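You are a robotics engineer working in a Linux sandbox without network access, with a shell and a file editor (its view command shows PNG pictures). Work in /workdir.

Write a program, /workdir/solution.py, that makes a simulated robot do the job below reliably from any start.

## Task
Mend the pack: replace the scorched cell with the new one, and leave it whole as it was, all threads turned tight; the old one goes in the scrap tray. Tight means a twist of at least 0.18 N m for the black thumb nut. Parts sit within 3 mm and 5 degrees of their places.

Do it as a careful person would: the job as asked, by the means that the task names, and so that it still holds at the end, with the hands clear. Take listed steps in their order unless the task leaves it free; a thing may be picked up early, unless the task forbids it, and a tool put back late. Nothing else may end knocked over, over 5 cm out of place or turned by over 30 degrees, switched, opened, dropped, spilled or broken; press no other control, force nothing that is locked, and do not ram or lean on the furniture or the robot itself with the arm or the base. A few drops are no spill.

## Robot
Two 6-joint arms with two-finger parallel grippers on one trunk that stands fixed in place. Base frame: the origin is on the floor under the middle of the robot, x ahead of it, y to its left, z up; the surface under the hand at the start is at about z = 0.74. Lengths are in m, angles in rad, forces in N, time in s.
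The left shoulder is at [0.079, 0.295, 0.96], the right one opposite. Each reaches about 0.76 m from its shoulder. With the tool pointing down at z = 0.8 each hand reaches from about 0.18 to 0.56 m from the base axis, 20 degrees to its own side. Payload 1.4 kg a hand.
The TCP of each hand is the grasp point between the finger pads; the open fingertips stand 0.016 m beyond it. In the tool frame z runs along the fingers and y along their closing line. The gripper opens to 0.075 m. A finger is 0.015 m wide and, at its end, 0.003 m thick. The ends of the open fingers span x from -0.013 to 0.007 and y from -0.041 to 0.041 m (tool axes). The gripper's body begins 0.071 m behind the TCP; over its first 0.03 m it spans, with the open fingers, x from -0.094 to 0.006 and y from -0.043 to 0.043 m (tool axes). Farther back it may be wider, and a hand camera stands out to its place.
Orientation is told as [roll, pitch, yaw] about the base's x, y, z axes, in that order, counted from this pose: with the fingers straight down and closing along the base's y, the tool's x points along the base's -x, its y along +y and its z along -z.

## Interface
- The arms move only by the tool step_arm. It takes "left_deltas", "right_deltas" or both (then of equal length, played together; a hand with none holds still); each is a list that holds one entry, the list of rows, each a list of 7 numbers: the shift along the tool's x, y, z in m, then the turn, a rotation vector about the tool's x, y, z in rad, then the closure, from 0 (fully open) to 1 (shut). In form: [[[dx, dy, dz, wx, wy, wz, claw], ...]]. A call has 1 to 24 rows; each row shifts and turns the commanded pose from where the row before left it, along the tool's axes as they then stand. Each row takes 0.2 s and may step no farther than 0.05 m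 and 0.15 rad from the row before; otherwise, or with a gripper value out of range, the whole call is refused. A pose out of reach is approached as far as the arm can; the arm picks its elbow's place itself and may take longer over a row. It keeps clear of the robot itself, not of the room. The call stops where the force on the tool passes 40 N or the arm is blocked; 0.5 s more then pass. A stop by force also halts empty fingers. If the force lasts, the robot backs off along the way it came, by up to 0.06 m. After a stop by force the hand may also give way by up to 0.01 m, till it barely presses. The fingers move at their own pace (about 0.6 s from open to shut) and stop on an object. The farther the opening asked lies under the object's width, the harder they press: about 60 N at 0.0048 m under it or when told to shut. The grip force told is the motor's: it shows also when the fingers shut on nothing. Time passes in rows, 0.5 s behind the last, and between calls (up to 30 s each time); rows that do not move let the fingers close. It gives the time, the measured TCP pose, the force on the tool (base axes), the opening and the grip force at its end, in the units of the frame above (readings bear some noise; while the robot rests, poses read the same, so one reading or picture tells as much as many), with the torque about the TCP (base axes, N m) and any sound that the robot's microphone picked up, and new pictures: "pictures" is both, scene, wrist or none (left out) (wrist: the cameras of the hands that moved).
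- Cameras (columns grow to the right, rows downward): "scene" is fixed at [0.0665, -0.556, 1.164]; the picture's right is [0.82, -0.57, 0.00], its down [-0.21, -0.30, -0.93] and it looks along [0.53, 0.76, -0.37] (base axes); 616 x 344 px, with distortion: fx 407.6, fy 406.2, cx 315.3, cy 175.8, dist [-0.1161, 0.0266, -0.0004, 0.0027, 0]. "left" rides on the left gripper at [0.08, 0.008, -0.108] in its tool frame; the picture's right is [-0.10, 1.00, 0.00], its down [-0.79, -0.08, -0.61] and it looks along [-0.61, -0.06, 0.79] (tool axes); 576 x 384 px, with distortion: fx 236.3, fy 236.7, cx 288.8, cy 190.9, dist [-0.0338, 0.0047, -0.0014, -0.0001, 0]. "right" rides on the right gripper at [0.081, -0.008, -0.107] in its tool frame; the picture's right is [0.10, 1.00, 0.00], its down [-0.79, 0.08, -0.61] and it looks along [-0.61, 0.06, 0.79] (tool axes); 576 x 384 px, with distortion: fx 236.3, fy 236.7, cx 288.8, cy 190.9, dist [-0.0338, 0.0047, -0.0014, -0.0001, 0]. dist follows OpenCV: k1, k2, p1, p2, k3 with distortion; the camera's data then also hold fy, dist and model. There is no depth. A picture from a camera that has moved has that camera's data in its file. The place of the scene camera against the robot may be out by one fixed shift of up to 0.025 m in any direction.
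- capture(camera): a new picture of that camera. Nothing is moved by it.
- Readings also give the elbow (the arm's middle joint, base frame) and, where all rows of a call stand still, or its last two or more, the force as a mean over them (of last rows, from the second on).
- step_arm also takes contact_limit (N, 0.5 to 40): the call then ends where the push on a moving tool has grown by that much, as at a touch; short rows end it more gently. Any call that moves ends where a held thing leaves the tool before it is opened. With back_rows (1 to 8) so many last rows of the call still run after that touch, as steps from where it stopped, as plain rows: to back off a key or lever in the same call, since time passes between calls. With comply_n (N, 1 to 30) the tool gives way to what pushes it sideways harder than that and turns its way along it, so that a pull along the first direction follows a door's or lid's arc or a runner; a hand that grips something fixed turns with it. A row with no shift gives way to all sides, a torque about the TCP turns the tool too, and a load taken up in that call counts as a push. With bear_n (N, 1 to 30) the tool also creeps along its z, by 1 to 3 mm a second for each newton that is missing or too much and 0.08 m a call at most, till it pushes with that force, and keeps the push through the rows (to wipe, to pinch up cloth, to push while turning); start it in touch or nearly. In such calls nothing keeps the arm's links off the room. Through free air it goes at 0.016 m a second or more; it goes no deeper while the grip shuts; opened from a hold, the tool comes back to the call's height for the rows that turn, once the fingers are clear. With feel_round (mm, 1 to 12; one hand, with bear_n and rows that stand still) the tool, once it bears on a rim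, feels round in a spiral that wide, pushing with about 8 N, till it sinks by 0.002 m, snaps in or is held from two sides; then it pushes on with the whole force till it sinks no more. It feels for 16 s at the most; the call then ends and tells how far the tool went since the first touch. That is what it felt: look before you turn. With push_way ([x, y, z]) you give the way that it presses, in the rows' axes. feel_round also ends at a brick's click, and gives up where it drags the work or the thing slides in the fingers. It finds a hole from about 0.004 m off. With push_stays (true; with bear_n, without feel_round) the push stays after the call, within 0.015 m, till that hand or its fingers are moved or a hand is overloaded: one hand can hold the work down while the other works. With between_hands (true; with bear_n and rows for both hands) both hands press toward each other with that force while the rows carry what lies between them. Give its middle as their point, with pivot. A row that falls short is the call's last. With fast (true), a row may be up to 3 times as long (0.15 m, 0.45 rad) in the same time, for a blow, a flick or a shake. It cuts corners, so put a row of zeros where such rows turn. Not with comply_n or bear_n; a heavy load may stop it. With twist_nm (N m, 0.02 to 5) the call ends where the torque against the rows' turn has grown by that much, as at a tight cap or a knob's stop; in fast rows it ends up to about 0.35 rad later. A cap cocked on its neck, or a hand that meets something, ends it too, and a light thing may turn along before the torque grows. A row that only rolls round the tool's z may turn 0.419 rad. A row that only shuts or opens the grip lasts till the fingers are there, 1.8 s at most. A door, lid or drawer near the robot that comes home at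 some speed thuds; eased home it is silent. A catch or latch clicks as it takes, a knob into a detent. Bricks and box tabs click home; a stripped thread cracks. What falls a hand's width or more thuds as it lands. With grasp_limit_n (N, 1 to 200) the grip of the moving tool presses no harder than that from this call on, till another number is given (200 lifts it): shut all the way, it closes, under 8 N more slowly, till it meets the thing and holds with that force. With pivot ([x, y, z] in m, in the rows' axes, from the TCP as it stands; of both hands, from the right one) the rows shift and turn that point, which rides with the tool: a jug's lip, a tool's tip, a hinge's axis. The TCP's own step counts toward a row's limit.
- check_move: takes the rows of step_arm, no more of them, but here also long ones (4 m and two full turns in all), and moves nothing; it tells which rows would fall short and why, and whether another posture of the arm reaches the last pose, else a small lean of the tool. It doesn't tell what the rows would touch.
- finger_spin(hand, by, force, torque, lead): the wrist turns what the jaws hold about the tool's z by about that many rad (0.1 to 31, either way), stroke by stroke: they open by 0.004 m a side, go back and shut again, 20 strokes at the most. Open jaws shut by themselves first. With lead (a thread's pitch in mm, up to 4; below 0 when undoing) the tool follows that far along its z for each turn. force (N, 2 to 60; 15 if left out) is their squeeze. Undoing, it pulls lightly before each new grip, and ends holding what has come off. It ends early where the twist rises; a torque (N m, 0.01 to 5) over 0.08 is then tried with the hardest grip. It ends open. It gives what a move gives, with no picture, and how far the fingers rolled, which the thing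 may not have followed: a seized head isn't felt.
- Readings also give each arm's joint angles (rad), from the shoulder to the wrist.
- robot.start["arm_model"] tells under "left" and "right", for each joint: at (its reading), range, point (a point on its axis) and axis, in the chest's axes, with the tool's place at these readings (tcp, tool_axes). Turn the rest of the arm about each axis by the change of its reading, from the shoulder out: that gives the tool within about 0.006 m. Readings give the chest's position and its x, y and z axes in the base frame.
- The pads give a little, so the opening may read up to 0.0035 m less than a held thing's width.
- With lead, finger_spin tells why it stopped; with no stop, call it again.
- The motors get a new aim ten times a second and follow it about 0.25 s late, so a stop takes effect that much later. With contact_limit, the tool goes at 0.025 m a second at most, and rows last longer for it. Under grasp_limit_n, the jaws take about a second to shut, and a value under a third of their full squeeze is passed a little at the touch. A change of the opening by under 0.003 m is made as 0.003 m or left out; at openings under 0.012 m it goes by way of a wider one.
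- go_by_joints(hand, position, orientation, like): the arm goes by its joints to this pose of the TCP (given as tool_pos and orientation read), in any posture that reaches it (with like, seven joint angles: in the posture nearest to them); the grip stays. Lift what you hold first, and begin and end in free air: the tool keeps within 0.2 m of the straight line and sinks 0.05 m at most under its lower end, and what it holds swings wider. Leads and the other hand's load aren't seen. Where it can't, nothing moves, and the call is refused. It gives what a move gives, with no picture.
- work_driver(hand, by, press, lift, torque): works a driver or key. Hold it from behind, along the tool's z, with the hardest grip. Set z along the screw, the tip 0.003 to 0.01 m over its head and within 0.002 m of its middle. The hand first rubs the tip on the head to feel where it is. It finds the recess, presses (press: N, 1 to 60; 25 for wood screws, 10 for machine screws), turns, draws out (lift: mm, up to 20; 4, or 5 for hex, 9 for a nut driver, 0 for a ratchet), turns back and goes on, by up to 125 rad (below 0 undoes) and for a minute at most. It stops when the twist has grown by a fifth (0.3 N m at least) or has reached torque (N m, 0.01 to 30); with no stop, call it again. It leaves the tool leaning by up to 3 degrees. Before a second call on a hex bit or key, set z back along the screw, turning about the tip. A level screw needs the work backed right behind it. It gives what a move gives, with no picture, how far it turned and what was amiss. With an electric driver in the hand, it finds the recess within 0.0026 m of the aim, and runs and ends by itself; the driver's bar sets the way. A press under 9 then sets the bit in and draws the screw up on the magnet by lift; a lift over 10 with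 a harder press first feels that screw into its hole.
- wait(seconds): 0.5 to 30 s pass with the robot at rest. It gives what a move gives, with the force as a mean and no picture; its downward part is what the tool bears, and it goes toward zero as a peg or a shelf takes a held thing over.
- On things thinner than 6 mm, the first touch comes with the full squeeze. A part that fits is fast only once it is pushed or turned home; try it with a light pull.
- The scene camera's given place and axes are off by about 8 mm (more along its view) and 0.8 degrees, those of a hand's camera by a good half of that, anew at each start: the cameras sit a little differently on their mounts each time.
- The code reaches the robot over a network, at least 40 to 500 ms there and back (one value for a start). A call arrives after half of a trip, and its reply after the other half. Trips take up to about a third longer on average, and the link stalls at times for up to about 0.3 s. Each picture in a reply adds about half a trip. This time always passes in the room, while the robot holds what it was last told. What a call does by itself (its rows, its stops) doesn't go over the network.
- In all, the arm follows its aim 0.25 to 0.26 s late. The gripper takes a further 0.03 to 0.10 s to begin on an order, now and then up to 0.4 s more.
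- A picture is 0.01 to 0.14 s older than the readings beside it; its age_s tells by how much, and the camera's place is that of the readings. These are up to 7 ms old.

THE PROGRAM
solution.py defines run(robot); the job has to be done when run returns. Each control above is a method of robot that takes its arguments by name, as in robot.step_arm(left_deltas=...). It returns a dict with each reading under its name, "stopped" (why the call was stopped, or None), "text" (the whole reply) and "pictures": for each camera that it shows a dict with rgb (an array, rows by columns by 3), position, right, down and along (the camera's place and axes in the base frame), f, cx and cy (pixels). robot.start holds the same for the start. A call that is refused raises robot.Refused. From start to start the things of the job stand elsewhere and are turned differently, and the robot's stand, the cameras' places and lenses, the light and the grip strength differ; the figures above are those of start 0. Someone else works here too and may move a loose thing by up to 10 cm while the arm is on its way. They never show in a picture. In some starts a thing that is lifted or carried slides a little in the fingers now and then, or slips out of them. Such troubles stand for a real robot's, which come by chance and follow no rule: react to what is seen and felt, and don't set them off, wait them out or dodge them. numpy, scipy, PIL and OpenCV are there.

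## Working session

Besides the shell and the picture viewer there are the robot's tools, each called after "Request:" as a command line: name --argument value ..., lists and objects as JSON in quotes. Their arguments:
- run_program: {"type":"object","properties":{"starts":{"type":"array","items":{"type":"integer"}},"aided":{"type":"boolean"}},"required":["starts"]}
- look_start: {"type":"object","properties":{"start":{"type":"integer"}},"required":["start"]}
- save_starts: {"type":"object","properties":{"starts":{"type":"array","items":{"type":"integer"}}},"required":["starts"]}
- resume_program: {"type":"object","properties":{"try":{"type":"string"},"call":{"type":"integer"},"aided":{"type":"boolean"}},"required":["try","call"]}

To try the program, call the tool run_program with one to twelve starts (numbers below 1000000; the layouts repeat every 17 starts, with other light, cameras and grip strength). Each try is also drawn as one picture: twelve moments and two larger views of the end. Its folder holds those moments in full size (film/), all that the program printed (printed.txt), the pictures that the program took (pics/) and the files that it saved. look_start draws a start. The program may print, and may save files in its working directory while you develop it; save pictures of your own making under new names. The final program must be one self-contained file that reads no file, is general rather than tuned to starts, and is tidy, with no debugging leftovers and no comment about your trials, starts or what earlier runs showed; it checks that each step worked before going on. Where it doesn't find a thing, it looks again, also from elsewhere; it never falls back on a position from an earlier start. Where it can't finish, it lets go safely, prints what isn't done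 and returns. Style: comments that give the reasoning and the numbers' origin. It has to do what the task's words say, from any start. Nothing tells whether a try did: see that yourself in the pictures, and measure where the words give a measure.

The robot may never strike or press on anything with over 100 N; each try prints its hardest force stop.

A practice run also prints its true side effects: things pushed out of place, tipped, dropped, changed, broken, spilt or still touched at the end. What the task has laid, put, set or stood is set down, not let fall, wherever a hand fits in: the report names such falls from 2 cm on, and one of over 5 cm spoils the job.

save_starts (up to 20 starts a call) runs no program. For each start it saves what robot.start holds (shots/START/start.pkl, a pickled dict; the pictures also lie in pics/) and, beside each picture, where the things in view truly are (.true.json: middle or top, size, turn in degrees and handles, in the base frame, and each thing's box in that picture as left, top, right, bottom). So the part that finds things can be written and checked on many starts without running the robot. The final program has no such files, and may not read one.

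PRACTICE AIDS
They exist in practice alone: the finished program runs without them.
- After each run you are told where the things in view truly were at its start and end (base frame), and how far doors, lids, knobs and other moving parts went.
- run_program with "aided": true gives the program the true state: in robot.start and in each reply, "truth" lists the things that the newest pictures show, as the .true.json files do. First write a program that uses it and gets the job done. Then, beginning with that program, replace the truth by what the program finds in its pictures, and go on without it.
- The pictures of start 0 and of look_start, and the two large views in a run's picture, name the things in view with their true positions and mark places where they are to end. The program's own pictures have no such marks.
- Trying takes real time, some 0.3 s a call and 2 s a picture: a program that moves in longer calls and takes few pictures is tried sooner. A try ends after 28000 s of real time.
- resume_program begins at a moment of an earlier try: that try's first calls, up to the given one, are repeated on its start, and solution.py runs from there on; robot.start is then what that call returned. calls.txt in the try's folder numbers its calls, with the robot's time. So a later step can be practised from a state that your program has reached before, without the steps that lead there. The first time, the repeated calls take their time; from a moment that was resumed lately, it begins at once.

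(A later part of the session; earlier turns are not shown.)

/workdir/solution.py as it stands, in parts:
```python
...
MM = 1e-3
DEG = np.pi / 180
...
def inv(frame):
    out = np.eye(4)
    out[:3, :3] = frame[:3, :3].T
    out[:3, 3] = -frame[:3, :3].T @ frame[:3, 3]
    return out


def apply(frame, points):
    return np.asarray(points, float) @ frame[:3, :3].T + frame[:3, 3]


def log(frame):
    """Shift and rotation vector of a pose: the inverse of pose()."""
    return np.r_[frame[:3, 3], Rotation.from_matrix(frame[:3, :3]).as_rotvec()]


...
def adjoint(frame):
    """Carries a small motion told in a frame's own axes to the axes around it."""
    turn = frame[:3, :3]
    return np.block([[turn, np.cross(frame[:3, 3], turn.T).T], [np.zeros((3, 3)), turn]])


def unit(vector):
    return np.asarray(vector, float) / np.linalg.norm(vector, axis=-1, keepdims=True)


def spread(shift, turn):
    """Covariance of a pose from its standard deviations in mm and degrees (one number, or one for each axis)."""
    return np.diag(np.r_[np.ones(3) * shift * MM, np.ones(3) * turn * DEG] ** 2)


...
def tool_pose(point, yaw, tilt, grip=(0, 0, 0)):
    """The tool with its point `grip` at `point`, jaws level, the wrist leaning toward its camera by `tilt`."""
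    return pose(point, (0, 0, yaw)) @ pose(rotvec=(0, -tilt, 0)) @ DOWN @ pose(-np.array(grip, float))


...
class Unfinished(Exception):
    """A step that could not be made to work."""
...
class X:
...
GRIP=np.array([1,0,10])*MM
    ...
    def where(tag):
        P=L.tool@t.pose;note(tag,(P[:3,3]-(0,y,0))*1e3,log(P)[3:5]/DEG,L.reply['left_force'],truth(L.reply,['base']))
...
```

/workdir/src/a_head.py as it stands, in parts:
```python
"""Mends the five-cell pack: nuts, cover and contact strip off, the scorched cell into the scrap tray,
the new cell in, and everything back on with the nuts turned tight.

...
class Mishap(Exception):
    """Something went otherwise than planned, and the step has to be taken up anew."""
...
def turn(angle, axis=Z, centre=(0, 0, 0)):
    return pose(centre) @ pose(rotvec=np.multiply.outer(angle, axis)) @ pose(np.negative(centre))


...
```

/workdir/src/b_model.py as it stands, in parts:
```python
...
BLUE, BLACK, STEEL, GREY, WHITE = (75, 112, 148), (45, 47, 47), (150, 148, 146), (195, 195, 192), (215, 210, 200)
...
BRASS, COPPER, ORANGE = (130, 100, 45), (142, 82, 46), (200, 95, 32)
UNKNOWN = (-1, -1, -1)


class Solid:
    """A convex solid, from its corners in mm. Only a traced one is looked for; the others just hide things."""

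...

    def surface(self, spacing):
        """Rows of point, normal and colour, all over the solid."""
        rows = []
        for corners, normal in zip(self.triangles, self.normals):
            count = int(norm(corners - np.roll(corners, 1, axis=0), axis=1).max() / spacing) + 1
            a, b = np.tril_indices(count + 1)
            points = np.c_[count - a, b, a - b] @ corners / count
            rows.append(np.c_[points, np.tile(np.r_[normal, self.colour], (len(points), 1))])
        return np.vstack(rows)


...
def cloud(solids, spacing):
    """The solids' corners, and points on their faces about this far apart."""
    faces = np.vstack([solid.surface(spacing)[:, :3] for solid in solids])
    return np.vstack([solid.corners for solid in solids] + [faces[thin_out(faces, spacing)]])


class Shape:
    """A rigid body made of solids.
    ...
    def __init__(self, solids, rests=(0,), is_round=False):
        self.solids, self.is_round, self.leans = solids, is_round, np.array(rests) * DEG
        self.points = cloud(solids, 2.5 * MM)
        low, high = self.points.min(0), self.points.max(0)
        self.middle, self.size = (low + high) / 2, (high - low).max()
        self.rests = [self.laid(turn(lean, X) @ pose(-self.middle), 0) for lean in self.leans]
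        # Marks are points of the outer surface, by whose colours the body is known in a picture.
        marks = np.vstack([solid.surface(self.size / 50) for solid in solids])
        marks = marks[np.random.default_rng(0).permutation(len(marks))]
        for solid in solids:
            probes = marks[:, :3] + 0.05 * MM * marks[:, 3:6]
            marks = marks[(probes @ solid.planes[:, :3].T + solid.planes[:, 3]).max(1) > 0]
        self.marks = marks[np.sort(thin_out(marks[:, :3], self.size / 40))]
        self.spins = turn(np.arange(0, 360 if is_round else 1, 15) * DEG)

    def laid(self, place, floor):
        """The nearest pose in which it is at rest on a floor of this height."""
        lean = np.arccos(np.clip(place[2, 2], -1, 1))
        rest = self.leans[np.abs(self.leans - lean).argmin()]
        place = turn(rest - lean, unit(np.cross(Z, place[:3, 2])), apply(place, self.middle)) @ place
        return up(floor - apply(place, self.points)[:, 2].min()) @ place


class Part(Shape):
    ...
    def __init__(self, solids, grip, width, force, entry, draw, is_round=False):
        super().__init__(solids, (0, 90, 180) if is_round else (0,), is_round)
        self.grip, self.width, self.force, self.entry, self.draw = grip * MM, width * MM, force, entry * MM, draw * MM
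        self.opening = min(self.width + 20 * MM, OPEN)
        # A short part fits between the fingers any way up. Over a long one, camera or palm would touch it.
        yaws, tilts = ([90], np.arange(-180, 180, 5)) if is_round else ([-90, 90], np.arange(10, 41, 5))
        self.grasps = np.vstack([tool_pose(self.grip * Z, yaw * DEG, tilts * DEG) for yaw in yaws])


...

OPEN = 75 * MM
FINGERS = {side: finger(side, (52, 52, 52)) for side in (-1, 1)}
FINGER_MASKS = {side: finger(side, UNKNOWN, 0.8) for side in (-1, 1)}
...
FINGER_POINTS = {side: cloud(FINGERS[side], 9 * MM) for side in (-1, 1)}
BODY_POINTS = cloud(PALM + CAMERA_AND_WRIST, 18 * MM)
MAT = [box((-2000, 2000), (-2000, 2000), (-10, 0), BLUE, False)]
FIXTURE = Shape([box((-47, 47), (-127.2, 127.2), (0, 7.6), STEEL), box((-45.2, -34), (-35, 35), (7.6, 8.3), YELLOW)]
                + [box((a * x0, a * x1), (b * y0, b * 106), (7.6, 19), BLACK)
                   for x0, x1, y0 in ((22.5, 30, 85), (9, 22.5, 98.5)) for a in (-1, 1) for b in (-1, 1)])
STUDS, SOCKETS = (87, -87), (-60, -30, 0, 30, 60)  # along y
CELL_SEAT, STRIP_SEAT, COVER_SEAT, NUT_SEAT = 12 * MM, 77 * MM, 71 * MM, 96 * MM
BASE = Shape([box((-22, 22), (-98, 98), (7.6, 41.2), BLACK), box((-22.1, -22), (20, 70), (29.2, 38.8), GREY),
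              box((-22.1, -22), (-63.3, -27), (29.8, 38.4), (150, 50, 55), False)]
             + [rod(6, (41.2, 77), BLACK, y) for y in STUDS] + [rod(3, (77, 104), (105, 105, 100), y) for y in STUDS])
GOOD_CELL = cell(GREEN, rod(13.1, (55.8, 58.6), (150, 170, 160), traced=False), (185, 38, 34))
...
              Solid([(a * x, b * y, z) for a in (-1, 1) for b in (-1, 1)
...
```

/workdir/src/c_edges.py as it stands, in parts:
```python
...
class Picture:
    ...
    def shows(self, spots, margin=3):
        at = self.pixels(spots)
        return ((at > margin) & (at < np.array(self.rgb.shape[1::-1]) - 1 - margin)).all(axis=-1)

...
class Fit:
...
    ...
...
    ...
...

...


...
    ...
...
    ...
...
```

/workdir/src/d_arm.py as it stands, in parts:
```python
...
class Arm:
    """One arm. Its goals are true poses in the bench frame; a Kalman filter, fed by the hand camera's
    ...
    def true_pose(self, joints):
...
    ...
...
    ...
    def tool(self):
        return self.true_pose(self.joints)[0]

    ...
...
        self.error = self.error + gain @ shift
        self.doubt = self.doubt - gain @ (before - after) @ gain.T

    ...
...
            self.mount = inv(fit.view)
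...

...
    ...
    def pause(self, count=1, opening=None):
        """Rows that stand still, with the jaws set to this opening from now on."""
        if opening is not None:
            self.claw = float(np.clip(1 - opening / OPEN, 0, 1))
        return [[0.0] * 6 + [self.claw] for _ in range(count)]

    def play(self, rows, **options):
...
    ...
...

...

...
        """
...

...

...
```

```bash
SCORCHED_CELL = cell(BROWN, rod(13.1, (43, 56), (28, 22, 20), traced=False), (42, 38, 35))
STRIP = Part([box((-10.9, 10.9), (-95.2, 95.2), (0, 1.4), COPPER),
              Solid([(a * x, b * y, z) for a in (-1, 1) for b in (-1, 1)
                     for x, y, z in ((8.2, 15.8, 1.4), (8.2, 15.8, 12.3), (6.3, 13.8, 14.3))], ORANGE)],
             grip=12, width=17, force=20, entry=27.5, draw=32)
COVER = Part([box((-23.9, 23.9), (-102, 102), (0, 25), GREY),
              prism(((-12.3, -45.2), (-12.3, -19.2), (12.6, -32.2)), (25, 25.1), BLACK, False),
              prism(((-10, -42), (-10, -22.4), (8.8, -32.2)), (25, 25.2), YELLOW)],
             grip=13, width=48, force=25, entry=27.5, draw=37)
NUT = Part([rod(8, (0, 5.2), BRASS, traced=False), rod(14.1, (5.2, 15.9), BLACK)],
           grip=13.5, width=28, force=40, entry=2.5, draw=10, is_round=True)
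TRAY = Shape([prism(octagon(55, 75, 5), (0, 4), RED)] + walls(octagon(55, 75, 5), octagon(52, 72, 4), (4, 35), RED))
HOLDER = Shape([box((-33, 33), (-33, 33), (0, 6), (85, 87, 87))] + walls(circle(17, 12), circle(14, 12), (6, 24), BLACK))
LEAFLET = Shape([Solid([(x + back, y, z) for x, z in ((0, 0), (152, 264)) for y in (-213, 213) for back in (0, 3)], WHITE)])


E
cat > src/c_edges.py <<'E'
# ---------------------------------------------------------------- laying shapes on a picture's edges

def is_mat(rgb):
    """By hue alone, so that shadow and sheen on the mat pass."""
    return (rgb[..., 2] > 1.25 * rgb[..., 0]) & (rgb[..., 2] > 1.08 * rgb[..., 1])


def tone(rgb):
    """Colour as brightness and two hues, scaled so that shading and grain make about one unit."""
    r, g, b = np.moveaxis(np.log(np.maximum(rgb, 0) + 25.0), -1, 0)
    return np.stack([(r + g + b) / 3 / 0.25, (r - g) / 0.17, ((r + g) / 2 - b) / 0.17], axis=-1)


def alike(one, other):
    """How alike two tones are, from 0 to 1."""
    return np.exp(-((one - other) ** 2).sum(-1) / 8)


class Picture:
    """A picture with its lens. Spots on it are told in the pixels of an ideal lens, from its middle."""

    def __init__(self, data):
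        self.data = data
        self.f = data["f"]
        axes = np.array([data["right"], data["down"], data["along"]]).T
        self.read = pose(data["position"], Rotation.from_matrix(axes).as_rotvec())
        rgb = data["rgb"].astype(np.float32)
        # The bench's mat serves as the grey card: it takes out the camera's gain and colour cast.
        mat = is_mat(rgb) & (rgb[..., 2] > 50)
        gain = np.array(BLUE) / np.median(rgb[mat], axis=0) if mat.sum() > 500 else np.ones(3)
        self.rgb = rgb * gain.astype(np.float32)

    def project(self, points):
        return self.f * points[..., :2] / np.maximum(points[..., 2:], 1e-3)

    def rays(self, spots):
        return np.concatenate([spots / self.f, np.ones(spots.shape[:-1] + (1,))], axis=-1)

    def pixels(self, spots):
        k1, k2, p1, p2, k3 = self.data.get("dist", np.zeros(5))
        x, y = spots[..., 0] / self.f, spots[..., 1] / self.f
        r2 = np.minimum(x * x + y * y, 2.5)  # the lens's polynomial folds back outside the picture
        radial = 1 + r2 * (k1 + r2 * (k2 + r2 * k3))
        u = self.f * (x * radial + 2 * p1 * x * y + p2 * (r2 + 2 * x * x)) + self.data["cx"]
        v = self.data.get("fy", self.f) * (y * radial + p1 * (r2 + 2 * y * y) + 2 * p2 * x * y)
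        return np.stack([u, v + self.data["cy"]], axis=-1).astype(np.float32)

    def shows(self, spots, margin=3):
        at = self.pixels(spots)
        return ((at > margin) & (at < np.array(self.rgb.shape[1::-1]) - 1 - margin)).all(axis=-1)

    def colours(self, spots):
        """Colours at a two-dimensional array of spots."""
        return cv2.remap(self.rgb, self.pixels(spots), None, cv2.INTER_LINEAR, borderMode=cv2.BORDER_REPLICATE)


# A body's pose is told in the bench frame, or in the camera's if it rides with the hand. Its number is None
# where it only hides things, 0 for a landmark, and counts from 1 for the bodies whose own pose is sought.
Body = namedtuple("Body", "solids pose rides number")


def in_camera(bodies, view):
    """Each solid with its pose in the camera's frame and its body's number; view: the bench in that frame."""
    return [(solid, body.pose if body.rides else view @ body.pose, body.number) for body in bodies for solid in body.solids]


def first_hits(scene, rays):
    """For rays from the camera: the first solid that each meets (-1: none), its colour, and the depth there."""
    depth, which = np.full(len(rays), np.inf), np.full(len(rays), -1)
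    for index, (solid, frame, _) in enumerate(scene):
        corners = apply(frame, solid.corners)
        if corners[:, 2].max() < 0:
            continue
        near = np.arange(len(rays))
        if corners[:, 2].min() > 1e-3:
            flat = corners[:, :2] / corners[:, 2:]
            (left, top), (right, bottom) = flat.min(0), flat.max(0)
            near = np.flatnonzero((rays[:, 0] >= left) & (rays[:, 0] <= right) & (rays[:, 1] >= top) & (rays[:, 1] <= bottom))
        height = (solid.planes @ inv(frame)[:, 3])[:, None]
        slope = solid.planes[:, :3] @ frame[:3, :3].T @ rays[near].T
        reach = -height / np.where(slope == 0, 1e-12, slope)
        enter = np.where(slope < 0, reach, 0).max(0)
        hit = (enter < np.where(slope >= 0, reach, np.inf).min(0)) & (enter > 0) & (enter < depth[near])
        depth[near[hit]], which[near[hit]] = enter[hit], index
    return which, np.array([solid.colour for solid, _, _ in scene] + [UNKNOWN], float)[which], depth


class Outline:
    """Points on the visible outlines of the numbered bodies, each with the colours due on its two sides."""

    GAMMA = 1.9  # undoing the pictures' gamma keeps a blurred edge from creeping toward its dark side

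    def __init__(self, picture, scene, spacing, only=None):
        found = [np.zeros((0, 7))]
        for index, (solid, frame, number) in enumerate(scene):
            if number is None or not solid.traced or only not in (None, number):
                continue
            facing = solid.planes @ inv(frame)[:, 3] > 0
            ends = apply(frame, solid.edges[facing[solid.sides[:, 0]] != facing[solid.sides[:, 1]]])
            ends = ends[(ends[:, :, 2] > 0.015).all(1)]
            flat = picture.project(ends)
            way = flat[:, 1] - flat[:, 0]
            outward = np.cross(ends[:, 0], ends[:, 1]) @ apply(frame, solid.corners.mean(0))
            normal = unit(way[:, ::-1] * [1, -1]) * np.sign(outward)[:, None]
            run = np.r_[0, np.cumsum(np.clip(norm(way, axis=1), 1e-9, 1000))]
            steps = np.arange(spacing / 2, run[-1], spacing)
            edge = np.searchsorted(run, steps) - 1
            share = ((steps - run[edge]) / np.diff(run)[edge])[:, None]
            points = ends[edge, 0] * (1 - share) + ends[edge, 1] * share
            found.append(np.c_[points, normal[edge], np.tile([index, number], (len(edge), 1))])
        found = np.vstack(found)
        found = found[picture.shows(picture.project(found[:, :3]))]
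        spots, normals = picture.project(found[:, :3]), found[:, 3:5]
        # A point counts where two clearly different colours meet, each wider than the pictures' blur.
        probes = spots[:, None] + np.array([-1.6, -0.2, 0.2, 1.6])[:, None] * normals[:, None]
        which, colour, _ = first_hits(scene, picture.rays(probes.reshape(-1, 2)))
        which, colour = which.reshape(-1, 4), colour.reshape(-1, 4, 3)
        inside, outside = tone(colour[:, 1]), tone(colour[:, 2])
        keep = ((which[:, 1] == found[:, 5]) & (colour >= 0).all((1, 2))
                & (colour[:, 0] == colour[:, 1]).all(1) & (colour[:, 2] == colour[:, 3]).all(1)
                & (norm(inside - outside, axis=1) > 1.6))
        self.picture = picture
        self.points, self.spots, self.normals = found[keep, :3], spots[keep], normals[keep]
        self.numbers, self.inside, self.outside = found[keep, 6].astype(int), inside[keep], outside[keep]
        self.step = colour[keep, 2] - colour[keep, 1]

    def slopes(self):
        """Pixels that each point moves outward for a small motion told in the camera's frame."""
        depth = self.points[:, 2:]
        push = np.c_[self.normals, -(self.normals * self.points[:, :2] / depth).sum(1)] * self.picture.f / depth
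        return np.c_[push, np.cross(self.points, push)]

    def search(self, reach):
        """Places across the outline, half a pixel apart; how much each looks like the edge that is due
        (0 to 1); and how steeply the colour changes there."""
        wide = np.arange(-reach - 2, reach + 2.25, 0.5)
        spots = self.spots[:, None] + wide[:, None] * self.normals[:, None]
        along = (self.normals[:, ::-1] * [1, -1])[:, None]
        rgb = sum(self.picture.colours(spots + side * along) for side in (-1, 0, 1)) / 3
        seen = tone(rgb)
        before, after = seen[:, :-8], seen[:, 8:]
        due = (self.outside - self.inside)[:, None]
        rise = np.clip(((after - before) * due).sum(2) / (due * due).sum(2), 0, 1)
        # What lies behind a body is less sure than its own colour.
        score = rise * alike(before, self.inside[:, None]) * (0.4 + 0.6 * alike(after, self.outside[:, None]))
        level = ((np.maximum(rgb, 0) / 128) ** self.GAMMA * unit(self.step)[:, None]).sum(2)
        gradient = gaussian_filter1d(level, 1.2, axis=1, order=1)[:, 4:-4]
        return wide[4:-4], score * self.picture.shows(spots[:, 4:-4], 1), gradient

    def matches(self, reach):
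        """Each point's offset to its edge, from the steepest place near the best score, and that score."""
        offsets, score, gradient = self.search(reach)
        rows = np.arange(len(score))
        best = (score * np.exp(-0.5 * (offsets / reach) ** 2)).argmax(1)
        near = np.abs(np.arange(len(offsets)) - best[:, None]) <= 3
        peak = np.clip(np.where(near, gradient, -np.inf).argmax(1), 1, len(offsets) - 2)
        a, b, c = (gradient[rows, peak + k] for k in (-1, 0, 1))
        sharp = (b >= a) & (b >= c) & (b > 0)
        shift = 0.25 * (a - c) / np.minimum(a - 2 * b + c, -1e-9)
        return offsets[peak] + shift * sharp, score[rows, best] * sharp

    def sweep(self, slopes, doubt):
        """The correction, among ever closer draws from its covariance, that lays the most points on edges."""
        dice = np.random.default_rng(0)
        root = np.linalg.cholesky(doubt)
        moves = slopes @ root
        reach = float(np.clip(np.ceil(3 * np.percentile(norm(moves, axis=1), 80)), 4, 60))
        sharp = self.search(reach)[1]
        rows, mean, shape = np.arange(len(moves)), np.zeros(6), np.eye(6)
        for blur in np.geomspace(max(reach / 8, 1), 0.7, 7 if reach > 8 else 3):
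            score = gaussian_filter1d(maximum_filter1d(sharp, int(2 * blur) | 1, axis=1), 2 * blur, axis=1)
            score = np.pad(score, ((0, 0), (1, 1)))
            draws = mean + dice.standard_normal((1500, 6)) @ shape.T
            at = np.clip(np.rint((draws @ moves.T + reach) * 2).astype(int) + 1, 0, score.shape[1] - 1)
            merit = score[rows, at].mean(1) - 0.002 * (draws ** 2).sum(1)
            best = draws[np.argsort(merit)[-60:]]
            mean, shape = best.mean(0), np.linalg.cholesky(1.5 * np.cov(best.T) + 1e-6 * np.eye(6))
        return root @ mean


class Fit:
    """Lays bodies on one picture, by moving the view and the sought bodies within their doubts.

    doubts: the covariance of the view (in the camera's axes), then that of each sought body (in its own).
    By the bodies' numbers, `due` counts the outline points in view and `found` those that lie on an edge.
    """

    def __init__(self, picture, view, bodies, doubts):
        self.picture, self.view, self.bodies = picture, view, bodies
        prior = block_diag(*doubts) + 1e-12 * np.eye(6 * len(doubts))
        self.shift, self.doubt = np.zeros(len(prior)), prior
        self.due, self.found = np.zeros(len(doubts)), np.zeros(len(doubts))
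        for number in range(len(doubts)):
            # The camera first, then body by body: draws are dense enough in six unknowns at a time.
            outline, slopes = self.trace(4.0, number)
            if len(slopes) >= 8:
                own, step = slice(6 * number, 6 * number + 6), np.zeros(len(prior))
                step[own] = outline.sweep(slopes[:, own], prior[own, own])
                self.advance(step)
        stiffness = inv(prior)
        for reach in (4, 3, 2, 2):
            outline, slopes = self.trace(2.5)
            if len(slopes) < 8:
                return
            offsets, score = outline.matches(reach)
            step = np.zeros(len(prior))
            for _ in range(5):
                # Neighbouring points err together, so each counts as good to a pixel only.
                weight = np.clip(3 * score - 0.3, 0, 1) / (1 + ((offsets - slopes @ step) / (0.35 * reach)) ** 2) ** 2
                self.doubt = inv((slopes.T * weight) @ slopes + stiffness)
                step = self.doubt @ ((slopes.T * weight) @ offsets - stiffness @ self.shift)
            self.advance(step)
        on_edge = (score > 0.2) & (np.abs(offsets - slopes @ step) < 1)
        self.due = np.bincount(outline.numbers, minlength=len(doubts))
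        self.found = np.bincount(outline.numbers, on_edge, len(doubts))

    def trace(self, spacing, only=None):
        """The outline as it stands, and the pixels that its points move with each unknown."""
        outline = Outline(self.picture, in_camera(self.bodies, self.view), spacing, only)
        moves = outline.slopes()
        slopes = np.zeros((len(moves), len(self.shift)))
        for body in self.bodies:
            own = outline.numbers == body.number
            slopes[own, :6] = 0 if body.rides else moves[own]
            if body.number:
                frame = body.pose if body.rides else self.view @ body.pose
                slopes[own, 6 * body.number:6 * body.number + 6] = moves[own] @ adjoint(frame)
        return outline, slopes

    def advance(self, step):
        self.shift = self.shift + step
        moves = exp(step.reshape(-1, 6))
        self.view = moves[0] @ self.view
        self.bodies = [body._replace(pose=body.pose @ moves[body.number]) if body.number else body for body in self.bodies]

    def pose(self, number):
        return next(body.pose for body in self.bodies if body.number == number)

    def quality(self, number):
        """The share of a body's outline that was found; a glimpse of under 20 points counts for less."""
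        return self.found[number] / max(self.due[number], 20)


# ---------------------------------------------------------------- searching a picture by colour

class Sight:
    """A picture beside what the known bodies should make of it, on a grid of 3 pixels."""

    STEP, MIDDLE = 3, np.array([105, 70])

    def __init__(self, picture, view, bodies):
        self.picture, self.view = picture, view
        spots = np.stack(np.meshgrid(*(self.STEP * np.arange(-half, half + 1.0) for half in self.MIDDLE)), axis=-1)
        rgb = sum(picture.colours(spots + shift) for shift in circle(1, 4)) / 4
        self.tones, self.mat = tone(rgb), is_mat(rgb)
        scene = in_camera(bodies, view)
        which, due, depth = (a.reshape(spots.shape[:2] + a.shape[1:]) for a in first_hits(scene, picture.rays(spots).reshape(-1, 3)))
        self.depth = np.where(picture.shows(spots) & (due[..., 0] >= 0), depth, 0)
        self.owner = np.array([index for index, body in enumerate(bodies) for _ in body.solids] + [-1])[which]
        # A colour is strange if it isn't the mat's and no known body within two grid steps accounts for it.
        due = np.where(due[..., :1] >= 0, tone(due), tone(np.array(BLACK)))
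        known = [alike(self.tones, np.roll(due, (a, b), axis=(0, 1))) for a in (-2, 0, 2) for b in (-2, 0, 2)]
        self.strange = np.clip(1.2 - 2 * np.max(known, axis=0), 0, 1) * ~self.mat

    def find(self, points):
        """The grid cells of points in the bench frame, and whether no known body hides them."""
        points = apply(self.view, points)
        at = np.clip(np.rint(self.picture.project(points) / self.STEP), -self.MIDDLE, self.MIDDLE).astype(int) + self.MIDDLE
        at = at[..., 1], at[..., 0]
        return at, (points[..., 2] < self.depth[at] + 6 * MM) & (self.depth[at] > 0)

    def facing(self, places, marks):
        """The marks of a body at these poses, in the bench frame, and how squarely each faces the camera."""
        eye = inv(self.view @ places)[..., None, :3, 3]
        return apply(places, marks[:, :3]), (unit(eye - marks[:, :3]) * marks[:, 3:6]).sum(-1)

    def likeness(self, shape, rest, places):
        """From 0 to 1 for each place: the shape's colours show there, and nothing strange shows round it."""
        marks = shape.marks[shape.marks[:, 3:6] @ rest[2, :3] > -0.5][:70]
        points, facing = self.facing(places @ rest, marks)
        at, seen = self.find(points)
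        facing = np.maximum(facing, 0)
        match = alike(self.tones[at], tone(marks[:, 6:])) * (0.3 + 0.7 * self.strange[at])
        # What is hidden or out of the picture counts against a place from 30 % on.
        inside = (match * facing * seen).sum(-1) / np.maximum((facing * seen).sum(-1), 0.7 * facing.sum(-1) + 1e-9)
        outward = np.c_[circle(1, 24), np.zeros(24)]
        footprint = apply(rest, shape.points) * [1, 1, 0]
        ring = footprint[(footprint @ outward.T).argmax(0)]
        ring = (ring + np.roll(ring, 1, axis=0)) / 2 + outward * (4 * MM + shape.size / 15)
        points, facing = self.facing(places, np.c_[ring, outward])
        at, seen = self.find(points)
        seen &= facing > -0.3
        return inside * (1 - 0.8 * (self.strange[at] * seen).sum(-1) / np.maximum(seen.sum(-1), 1))

    def scan(self, shape, spots, yaws, rise=0):
        """The likeliest few poses of a shape that rests near one of these spots, give or take `rise` in height."""
        colours = tone(np.unique(shape.marks[:, 6:], axis=0))
        promising = alike(self.tones[:, :, None], colours).max(-1) * self.strange > 0.25
        at, seen = self.find(spots + apply(shape.rests[0], shape.middle))
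        spots = spots[seen & promising[at]]
        dice, found = np.random.default_rng(0), []
        for rest in shape.rests if len(spots) else []:
            upright = shape.is_round and abs(rest[2, 2]) > 0.5
            places = (pose(spots)[:, None] @ turn(yaws[:1] if upright else yaws)).reshape(-1, 4, 4)
            scores = np.concatenate([self.likeness(shape, rest, some) for some in np.array_split(places, len(places) // 5000 + 1)])
            for _ in range(2):
                best = places[scores.argmax()]
                scores[norm(places[:, :3, 3] - best[:3, 3], axis=1) < shape.size / 2] = 0
                for size in (1, 0.6, 0.35, 0.2):
                    steps = size * dice.standard_normal((300, 6)) * [shape.size / 12, shape.size / 12, rise, 0, 0, 8 * DEG]
                    tries = best @ exp(np.vstack([np.zeros(6), steps]))
                    merits = self.likeness(shape, rest, tries)
                    best = tries[merits.argmax()]
                found.append((merits.max(), best @ rest))
        return [place for merit, place in sorted(found, key=lambda pair: -pair[0])[:4] if merit > 0.2]

    def agreement(self, shape, place):
        """How well a body's colours show at this pose, each colour counting the same however small its patch."""
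        points, facing = self.facing(place, shape.marks)
        seen = self.find(points)[1] & (facing > 0.3)
        spots = self.picture.project(apply(self.view, points))
        match = alike(tone(self.picture.colours(spots[None])[0]), tone(shape.marks[:, 6:]))
        patches = [seen & (shape.marks[:, 6:] == solid.colour).all(1) for solid in shape.solids]
        return np.mean([match[patch].mean() for patch in patches if patch.sum() >= 5] or [0])


E
cat > src/d_arm.py <<'E'
# ---------------------------------------------------------------- the arms

JOINTS = [0, 1, 3, 4, 5, 6]  # the third of the seven readings is a dummy
ELBOW = 2
# What lies between the motors' readings and the tool's true pose, with its standard deviations: each joint's
# zero, its sag per N m, a shift of the tool, a shift of the bench frame, and each joint's play.
ZERO, SAG, TOOL, FRAME, PLAY = (slice(k, k + 6) for k in range(0, 30, 6))
ERROR_SIZE = np.r_[np.array([1, 2, 2.5, 3.5, 2.5, 4]) * DEG, np.array([0, 0.15, 0.3, 0.7, 0.6, 0]) * DEG,
                   [1.5 * MM] * 3, [0.4 * DEG] * 3, np.array([50, 50, 5]) * MM, np.array([0.7, 0.7, 8]) * DEG,
                   np.array([0.12, 0.06, 0.06, 0.1, 0.15, 0.15]) * DEG]
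WINDUP = np.r_[[6 * MM] * 3, [4 * DEG] * 3]  # the most that corrections may add up to: about 8 N on a blocked hand


class Arm:
    """One arm. Its goals are true poses in the bench frame; a Kalman filter, fed by the hand camera's
    pictures of the pack, learns how they differ from what the motors read."""

    def __init__(self, robot, name):
        self.robot, self.name, self.side = robot, name, 1 if name == "left" else -1
        model = robot.start["arm_model"][name]
        chest = np.array(robot.start["chest position"])
        self.rest, (self.low, self.high) = np.array(model["at"])[JOINTS], np.array(model["range"])[JOINTS].T
        self.low[ELBOW] = 0.4  # it is straight at 0.24, and nearly stretched the arm follows its aim badly
        self.points, self.axes = np.array(model["point"])[JOINTS] + chest, unit(np.array(model["axis"])[JOINTS])
        self.rest_pose = pose(model["tcp"] + chest, Rotation.from_matrix(np.transpose(model["tool_axes"])).as_rotvec())
        self.bench = up(0.74)  # the bench frame in the base frame
        self.error, self.doubt = np.zeros(30), np.diag(ERROR_SIZE ** 2)
        self.joints, self.held = self.rest, None
        self.take(robot.start)
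        self.aim, self.wound = self.read, np.zeros(6)  # the commanded pose, and the corrections made to it
        self.claw = 1 - min(self.width / OPEN, 1)
        self.mount = inv(self.read) @ Picture(robot.start["pictures"][name]).read
        # Swung out to its own side, the arm leaves the whole bench to the other.
        self.home = self.solve(tool_pose((0.2, self.side * 0.46, 0.26), self.side * 45 * DEG, 0))[0]

    def chain(self, joints):
        """The tool's pose in the base frame, with a point on each joint's axis and that axis."""
        steps = pose(self.points) @ pose(rotvec=self.axes * (joints - self.rest)[..., None]) @ pose(-self.points)
        frame, points, axes = np.eye(4), [], []
        for k in range(6):
            frame = frame @ steps[..., k, :, :]
            points.append(apply(frame, self.points[k]))
            axes.append(frame[..., :3, :3] @ self.axes[k])
        return frame @ self.rest_pose, np.stack(points, axis=-2), np.stack(axes, axis=-2)

    @staticmethod
    def jacobian(tool, points, axes):
        """How the tool moves, in its own axes, with each joint."""
        return adjoint(inv(tool)) @ np.swapaxes(np.concatenate([np.cross(points, axes), axes], axis=-1), -1, -2)

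    def true_pose(self, joints):
        """The tool's pose in the bench frame at these readings, its Jacobian, and the load on each joint."""
        _, points, axes = self.chain(joints)
        # Rough masses of upper arm, forearm, wrist and hand, with the last joint that carries each:
        # only the shape of the load matters, as the filter learns its size.
        masses = ((1, [1, 2], 1), (1, [2, 3], 2), (0.6, [4], 3), (0.8, [5], 5))
        load = sum(mass * (np.arange(6) <= last)
                   * (np.cross(points[..., at, :].mean(-2, keepdims=True) - points, -9.8 * Z) * axes).sum(-1)
                   for mass, at, last in masses)
        error = self.error
        tool, points, axes = self.chain(joints + error[ZERO] + error[SAG] * load + error[PLAY])
        tool = tool @ exp(error[TOOL])
        return exp(error[FRAME]) @ inv(self.bench) @ tool, self.jacobian(tool, points, axes), load

    def solve(self, goals, start=(0.3, 0.6, 1.4, 0.9, 1.57, 0), spare=0.0):
        """The readings that bring the tool nearest to each goal, and the room (rad) left to the joints' stops.

        The room is -1 where the goal is out of reach. Begun from the middle of its range, the wrist's roll
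        finds the right way round.
        """
        shape, goals = goals.shape[:-2], goals.reshape(-1, 4, 4)
        joints = np.array(np.broadcast_to(start, (len(goals), 6)), float)
        low, high = self.low + spare, self.high - spare
        scale = np.array([1, 1, 1, 0.2, 0.2, 0.2])  # a radian counts like the hand's length
        misses, busy = np.zeros(len(goals)), np.arange(len(goals))
        for _ in range(25):
            if not len(busy):
                break
            now = joints[busy]
            tool, slopes, _ = self.true_pose(now)
            miss, slopes = scale * log(inv(tool) @ goals[busy]), scale[:, None] * slopes
            pull = np.einsum("nij,ni->nj", slopes, miss)
            free = ~((now <= low) & (pull < 0) | (now >= high) & (pull > 0))
            slopes = slopes * free[:, None]
            damping = (2e-5 + 0.1 * (miss ** 2).sum(1))[:, None, None] * np.eye(6)
            step = np.linalg.solve(np.swapaxes(slopes, 1, 2) @ slopes + damping, (pull * free)[..., None])[..., 0]
            size = np.abs(step).max(1)
            joints[busy] = np.clip(now + step / np.maximum(size / 0.5, 1)[:, None], low, high)
            misses[busy], busy = norm(miss, axis=1), busy[size > 3e-4]
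        room = np.minimum(joints - self.low, self.high - joints)
        room[:, ELBOW] /= 2  # the elbow moves twice as far as the others for a change of reach
        return joints.reshape(shape + (6,)), np.where(misses < 0.5 * MM, room.min(1), -1).reshape(shape)

    def take(self, reply):
        """Takes in a reply's readings."""
        self.reply = reply
        rotvec = Rotation.from_euler("xyz", reply[self.name + "_orientation"]).as_rotvec()
        self.read = pose(reply[self.name + "_tool_pos"], rotvec) @ DOWN
        self.width = reply[self.name + "_grip_width"]
        # The joints are told coarsely, the pose finely: one Newton step makes them agree.
        joints = np.array(reply[self.name + "_joint angles"])[JOINTS]
        tool, points, axes = self.chain(joints)
        slopes = self.jacobian(tool, points, axes)
        joints = joints + np.linalg.solve(slopes.T @ slopes + 1e-6 * np.eye(6), slopes.T @ log(inv(tool) @ self.read))
        # A joint's play is forgotten as it moves.
        kept = np.ones(30)
        kept[PLAY] = np.exp(-np.abs(joints - self.joints) / 0.03 - 0.05)
        self.error = self.error * kept
        self.doubt = self.doubt * np.outer(kept, kept) + np.diag(ERROR_SIZE ** 2 * (1 - kept ** 2))
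        self.joints = joints

    @property
    def tool(self):
        return self.true_pose(self.joints)[0]

    def view(self):
        """The bench frame as the camera is expected to see it, its covariance, and how it moves with each error."""
        tool, per_joint, load = self.true_pose(self.joints)
        slopes = np.hstack([per_joint, per_joint * load, np.eye(6), adjoint(inv(tool)), per_joint])
        slopes = -adjoint(inv(self.mount)) @ slopes
        return inv(tool @ self.mount), slopes @ self.doubt @ slopes.T + spread(0.15, 0.03), slopes

    def learn(self, shift, after):
        """Kalman update from a picture that moved the view by `shift` and narrowed its covariance to `after`."""
        _, before, slopes = self.view()
        gain = self.doubt @ slopes.T @ inv(before)
        self.error = self.error + gain @ shift
        self.doubt = self.doubt - gain @ (before - after) @ gain.T

    def hand(self, fingers=FINGER_MASKS):
        """The hand's own parts as bodies that ride with the camera."""
        frame = inv(self.mount)
        return [Body(fingers[side], frame @ pose(side * self.width / 2 * Y), True, None) for side in (-1, 1)] + [Body(PALM, frame, True, None)]

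    def find_fingers(self):
        """Learns how the camera sits on its mount, from the open fingers' outline against the mat."""
        bodies = [Body(body.solids, self.mount @ body.pose, False, 0) for body in self.hand(FINGERS)]
        fit = Fit(self.picture(), inv(self.mount), bodies + [Body(MAT, turn(np.pi, X, Z), True, None)], [spread((3, 3, 6), 0.3)])
        if fit.quality(0) > 0.6:
            self.mount = inv(fit.view)
        return fit.quality(0) > 0.6

    def rows_by_joints(self, path, pace=0.035):
        """Rows along a path of readings, at this pace in m a row and just under the 0.15 rad allowed."""
        aims = np.vstack([self.aim[None], self.chain(path)[0]])
        steps = log(inv(aims[:-1]) @ aims[1:])
        cost = np.r_[0, np.cumsum(np.maximum(norm(steps[:, :3], axis=1) / pace, norm(steps[:, 3:], axis=1) / 0.146) + 1e-9)]
        count = int(np.ceil(cost[-1]))
        at = np.interp(np.linspace(0, cost[-1], count + 1), cost, np.arange(len(aims)))
        leg = np.minimum(at.astype(int), len(steps) - 1)
        aims = aims[leg] @ exp(steps[leg] * (at - leg)[:, None])
        self.aim = aims[-1]
        return [row + [self.claw] for row in log(inv(aims[:-1]) @ aims[1:]).tolist()]

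    def rows(self, goals, pace=0.015):
        """Rows through true poses in the bench frame."""
        path, room = self.solve(goals.reshape(-1, 4, 4))
        if room.min() < 0:
            raise Mishap(f"a pose is out of the {self.name} arm's reach")
        return self.rows_by_joints(path, pace)

    def pause(self, count=1, opening=None):
        """Rows that stand still, with the jaws set to this opening from now on."""
        if opening is not None:
            self.claw = float(np.clip(1 - opening / OPEN, 0, 1))
        return [[0.0] * 6 + [self.claw] for _ in range(count)]

    def play(self, rows, **options):
        """Plays rows. Returns whether they were stopped by a twist that was asked for; any other stop is a mishap."""
        stopped = None
        while rows and not stopped:
            self.take(self.robot.step_arm(**{self.name + "_deltas": [rows[:24]]}, **options))
            rows, stopped = rows[24:], self.reply["stopped"]
        if stopped:
            self.aim = self.read
        if self.held and self.width < self.held.shape.width / 2:
            part, self.held = self.held, None
            part.pose, part.holder, part.missing = self.tool @ part.pose, None, True
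            raise Mishap(f"the {part.name} slipped out of the fingers")
        if stopped and "twist_nm" not in options:
            raise Mishap(f"the {self.name} arm was stopped: {stopped}")
        return bool(stopped)

    def move(self, goal, pace=0.015):
        self.play(self.rows(goal, pace))

    def correct(self, goal, share):
        """Has the next rows make up for a share of what the tool falls short of its goal by.

        Friction leaves it up to 3 mm short, and the robot's own commanded pose drifts from `aim`.
        """
        step = np.clip(self.wound + share * log(inv(self.tool) @ goal), -WINDUP, WINDUP) - self.wound
        self.wound, self.aim = self.wound + step, self.aim @ exp(-step)

    def sideways(self, goal, point):
        """The goal, raised or lowered so that this point of the tool is at its present height."""
        return up(apply(self.tool, point)[2] - apply(goal, point)[2]) @ goal

    def settle(self, goal, points, within, level=False):
        """Brings these points of the tool close to their goals; with `level`, only sideways."""
        for _ in range(4):
            wanted = self.sideways(goal, np.mean(points, axis=0)) if level else goal
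            if norm(apply(wanted, points) - apply(self.tool, points), axis=1).max() < within:
                return
            self.correct(wanted, 0.7)
            self.move(goal)

    def picture(self):
        """A picture with its readings, after a row at rest: a picture is up to 0.14 s older than they are."""
        self.play(self.pause(), pictures="wrist")
        return Picture(self.reply["pictures"][self.name])


E
```

```text
(no output)
```

```bash
cd /workdir && python3 - <<'E'
import re
def sub(f,a,b):
    s=open(f).read(); assert s.count(a)==1,(f,a,s.count(a)); open(f,'w').write(s.replace(a,b))
sub('src/d_arm.py','turn(np.pi, X, Z), True','turn(np.pi, X, Z / 2), True')
sub('src/c_edges.py','outline, slopes = self.trace(4.0, number)','outline, slopes = self.trace(4.0, number or None)')
sub('src/b_model.py','''    def surface(self, spacing):''','''    def moved(self, frame):
        return Solid(apply(frame, self.corners) / MM, self.colour, self.traced)

    def surface(self, spacing):''')
sub('src/b_model.py','''LEAFLET = Shape([Solid([(x + back, y, z) for x, z in ((0, 0), (152, 264)) for y in (-213, 213) for back in (0, 3)], WHITE)])''',
'''# The leaflet leans back by 30 degrees. Only its foot is traced: the rest shows against a white wall.
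LEAFLET = Shape([Solid([(z * np.tan(30 * DEG) + back, y, z) for z in zs for y in (-213, 213) for back in (0, 3)], WHITE, zs[0] == 0)
                 for zs in ((0, 80), (80, 264))])''')
sub('src/b_model.py','''        self.opening = min(self.width + 20 * MM, OPEN)
''','''        self.opening = min(self.width + 20 * MM, OPEN)
        self.sparse = cloud(solids, 12 * MM)
        self.keys = np.outer([0] if is_round else STUDS, Y) * MM  # the points that have to meet socket or studs
''')
sub('src/b_model.py','''STUDS, SOCKETS = (87, -87), (-60, -30, 0, 30, 60)  # along y
CELL_SEAT, STRIP_SEAT, COVER_SEAT, NUT_SEAT = 12 * MM, 77 * MM, 71 * MM, 96 * MM
''','')
sub('src/b_model.py','''UNKNOWN = (-1, -1, -1)
''','''UNKNOWN = (-1, -1, -1)
STUDS, SOCKETS = (87, -87), (-60, -30, 0, 30, 60)  # along y
CELL_SEAT, STRIP_SEAT, COVER_SEAT, NUT_SEAT = 12 * MM, 77 * MM, 71 * MM, 96 * MM  # heights of their undersides
OPEN = 75 * MM
''')
sub('src/b_model.py','''OPEN = 75 * MM
FINGERS =''','FINGERS =')
E
cat > src/e_bench.py <<'E'
# ---------------------------------------------------------------- knowing the bench

class Thing:
    """A body and what is known of it. Its pose is told in the bench frame, or in its holder's tool frame.

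    seat: its place in the pack. While it is seated there, it is a landmark.
    nook: where on the mat it is best put aside, so that the others find room too.
    """

    def __init__(self, name, shape, seat=None, nook=(-100, 100)):
        self.name, self.shape, self.seat, self.nook = name, shape, seat, np.array(nook) * MM
        self.pose, self.floor = seat, 0 if seat is None else seat[2, 3]
        self.seated, self.missing = seat is not None, seat is None
        self.holder = self.taken = None  # taken: its pose in the fingers when they shut, or after it last slid

    @property
    def middle(self):
        return apply(self.pose, self.shape.middle)

    def guess(self, shift, angle):
        """Its likely pose on its floor, and the covariance of that for this leeway in mm and degrees."""
        place, firm = self.shape.laid(self.pose, self.floor), 0.7
        change = log(inv(self.pose) @ place)
        if norm(change[:3]) > 5 * MM or norm(change[3:]) > 8 * DEG:  # it is leaning on something
            place, firm = self.pose, 3
        return place, self.doubt(inv(place) @ pose(self.middle), spread((shift, shift, firm), (firm, firm, angle)))

    def doubt(self, frame, covariance):
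        """A covariance, told about a frame in the thing's own, in its own axes. A round thing's spin is left alone."""
        carry = adjoint(frame)
        carry[5] *= not self.shape.is_round
        return carry @ covariance @ carry.T


class Relief:
    """How high these things stand over each cell of the bench."""

    CELL, HALF = 2.5 * MM, 240
    FLOOR = np.stack(np.meshgrid(*[np.arange(-HALF, HALF + 1) * CELL] * 2, [0], indexing="ij"), axis=-1)[:, :, 0]

    def __init__(self, things):
        points = np.vstack([apply(thing.pose, thing.shape.points) for thing in things])
        self.heights, self.widened = np.zeros(self.FLOOR.shape[:2], np.float32), {}
        np.maximum.at(self.heights, self.cells(points), points[:, 2])

    @classmethod
    def cells(cls, points):
        at = np.clip(np.rint(points[..., :2] / cls.CELL).astype(int) + cls.HALF, 0, 2 * cls.HALF)
        return at[..., 0], at[..., 1]

    def within(self, margin):
        """The greatest height within this margin of each cell."""
        if margin not in self.widened:
            disc = cv2.getStructuringElement(cv2.MORPH_ELLIPSE, (2 * round(margin / self.CELL) + 1,) * 2)
            self.widened[margin] = cv2.dilate(self.heights, disc)
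        return self.widened[margin]

    def gap(self, frames, points, margin, floor=0):
        """For each frame, the least height of its points over whatever stands within the margin."""
        heights, gaps = np.maximum(self.within(margin), floor), []
        for some in np.array_split(frames, len(frames) // 1000 + 1):
            moved = apply(some, points)
            gaps.append((moved[..., 2] - heights[self.cells(moved)]).min(-1))
        return np.concatenate(gaps)


def finger_points(opening):
    return np.vstack([FINGER_POINTS[side] + side * opening / 2 * Y for side in (-1, 1)])


def arch(heights):
    """The lowest arch over a row of heights."""
    ramps = 0.05 * np.linspace(-1, 1, 101)[:, None] ** 3 * np.arange(len(heights))
    return ((heights - ramps).max(1, keepdims=True) + ramps).min(0)


# The left hand's lookouts (x, y, z in mm, yaw and tilt in degrees); the right one's are their mirror images.
# Between them they show the mat all round the pack, and they turn each joint far enough to tell its errors.
LOOKOUTS = ((-130, 20, 200, 0, 5), (-70, -110, 190, -15, 30), (-10, 90, 180, -85, 22), (-70, 170, 180, 30, 15))
FAR_LOOKOUTS = ((-170, 250, 200, 0, 0), (20, 290, 180, -70, 15), (-200, -100, 200, -30, 0), (20, -60, 180, -75, 35))


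class Bench:
    """What is on the bench, kept up to date from the hands' pictures, and safe ways for the hands over it."""

    def __init__(self, robot):
        self.arms = [Arm(robot, "left"), Arm(robot, "right")]
        self.fixture, self.base = Thing("fixture", FIXTURE, pose()), Thing("base", BASE, pose())
        self.cells = [Thing("cell", GOOD_CELL, pose((0, y * MM, CELL_SEAT))) for y in SOCKETS]
        self.strip = Thing("contact strip", STRIP, up(STRIP_SEAT), (-100, 0))
        self.cover = Thing("cover", COVER, up(COVER_SEAT), (-170, 0))
        self.nuts = [Thing(side + " nut", NUT, pose((0, y * MM, NUT_SEAT)), (-100, 1.7 * y)) for side, y in zip(("left", "right"), STUDS)]
        self.tray, self.new_cell = Thing("scrap tray", TRAY), Thing("new cell", GOOD_CELL)
        self.scenery = [Thing("leaflet", LEAFLET), Thing("cell holder", HOLDER)]  # only to be kept clear of
        self.things = [self.fixture, self.base, *self.cells, self.strip, self.cover, *self.nuts, *self.scenery, self.tray, self.new_cell]
        self.bare = np.zeros(Relief.FLOOR.shape[:2], bool)  # where the mat showed when last seen
        self.arm, self.sight = self.arms[0], None  # the arm at work, and its last picture

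    def relief(self, without=None):
        return Relief([thing for thing in self.things if not (thing.missing or thing.holder or thing is without)])

    # ------------------------------------------------------------ looking

    def bodies(self, sought):
        """The known things, and them and the hand as bodies; those in `sought` numbered, at the poses it gives."""
        arm, numbers = self.arm, {thing: k + 1 for k, thing in enumerate(sought)}
        things = [thing for thing in self.things if thing in sought or not thing.missing and thing.holder in (None, arm)]
        bodies = []
        for thing in things:
            place, rides = sought[thing][0] if thing in sought else thing.pose, thing.holder is arm
            number = numbers.get(thing, 0 if thing.seated else None)
            bodies.append(Body(thing.shape.solids, inv(arm.mount) @ place if rides else place, rides, number))
        return things, bodies + arm.hand() + [Body(MAT, pose(), False, None)]

    def fit(self, picture, sought, unsteady=0):
        """Fits the view, and the things in `sought`, which gives a pose and a covariance for each."""
        view, doubt, _ = self.arm.view()
        # The bench frame goes with the pack, which has half a millimetre of play on its fixture.
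        sought = {**sought, self.fixture: (pose(), spread((0.5, 0.5, 0.2), (0.1, 0.1, 0.2)) + unsteady)}
        return Fit(picture, view, self.bodies(sought)[1], [doubt + unsteady] + [doubt for _, doubt in sought.values()])

    def fit_with_held(self, picture, sought):
        """Fits these things and the held part, with ever more leeway for that until its outline is found."""
        part, number, best = self.arm.held, len(sought) + 1, None
        for shift, angle in ((0.6, 1), (4, 7), (9, 20)):
            # The jaws leave it free to slide and turn in their own plane only.
            doubt = part.doubt(inv(part.taken) @ pose(GRIP), spread((shift, 0.4, shift), (0.7 + angle / 8, angle, 0.7 + angle / 8)))
            fit = self.fit(picture, {**sought, part: (part.taken, doubt)})
            slid = fit.shift[6 * number:6 * number + 6]
            strained = slid @ np.linalg.pinv(doubt, hermitian=True) @ slid > 12
            merit = fit.quality(number) - 0.1 * strained - 0.005 * shift
            if best is None or merit > best[0]:
                best = merit, fit, shift
            if merit > 0.65 and not strained:
                break
        merit, fit, shift = best
        if merit > 0.3:
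            part.pose = self.arm.mount @ fit.pose(number)
            part.taken = part.pose if shift > 1 else part.taken
        return fit

    def look(self, thing=None, shift=2, angle=2):
        """Takes a picture and learns all it can from it. Returns whether `thing` is within this leeway of its place."""
        arm = self.arm
        picture = arm.picture()
        sought = {thing: thing.guess(shift, angle)} if thing else {}
        fit = self.fit_with_held(picture, sought) if arm.held else self.fit(picture, sought)
        if thing and fit.quality(1) < 0.5:
            thing.missing = True
            fit = self.fit(picture, {})
        elif thing:
            thing.pose, thing.missing = fit.pose(1), False
        due, found = fit.due[0] + fit.due[-1], fit.found[0] + fit.found[-1]
        if found > 0.4 * due or due < 20:
            arm.learn(fit.shift[:6], fit.doubt[:6, :6])
        self.take_stock(picture, thing)
        return thing is not None and not thing.missing

    def take_stock(self, picture, checked):
        """Notes where the mat is bare, and misses the loose things in whose places it shows."""
        things, bodies = self.bodies({})
        sight = self.sight = Sight(picture, self.arm.view()[0], bodies)
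        for index, thing in enumerate(things):
            own = (sight.owner == index) & (sight.depth > 0)
            if not (thing.seated or thing.holder or thing is checked) and own.sum() >= 15 and sight.mat[own].mean() > 0.65:
                thing.missing = True
        in_sight = cv2.erode(((sight.owner == len(bodies) - 1) & (sight.depth > 0) & (sight.depth < 0.5)).astype(np.uint8), np.ones((5, 5)))
        at, seen = sight.find(Relief.FLOOR)
        self.bare = np.where(seen & (in_sight[at] > 0), sight.mat[at], self.bare)

    def spot(self, thing):
        """Searches the last picture for a missing thing."""
        picture, shape = self.sight.picture, thing.shape
        sight = Sight(picture, self.sight.view, self.bodies({})[1])
        step = max(round(shape.size / 20 / Relief.CELL), 2)
        spots = (Relief.FLOOR + self.relief().within(Relief.CELL)[..., None] * Z)[::step, ::step].reshape(-1, 3)
        guesses = sight.scan(shape, spots[(spots[:, 2] < 0.1) & (np.abs(spots[:, 0]) < 0.35)], np.arange(0, 360, 15) * DEG)
        best = 0.25
        # What slips from the fingers may also have stayed where it was, or have dropped into its seat.
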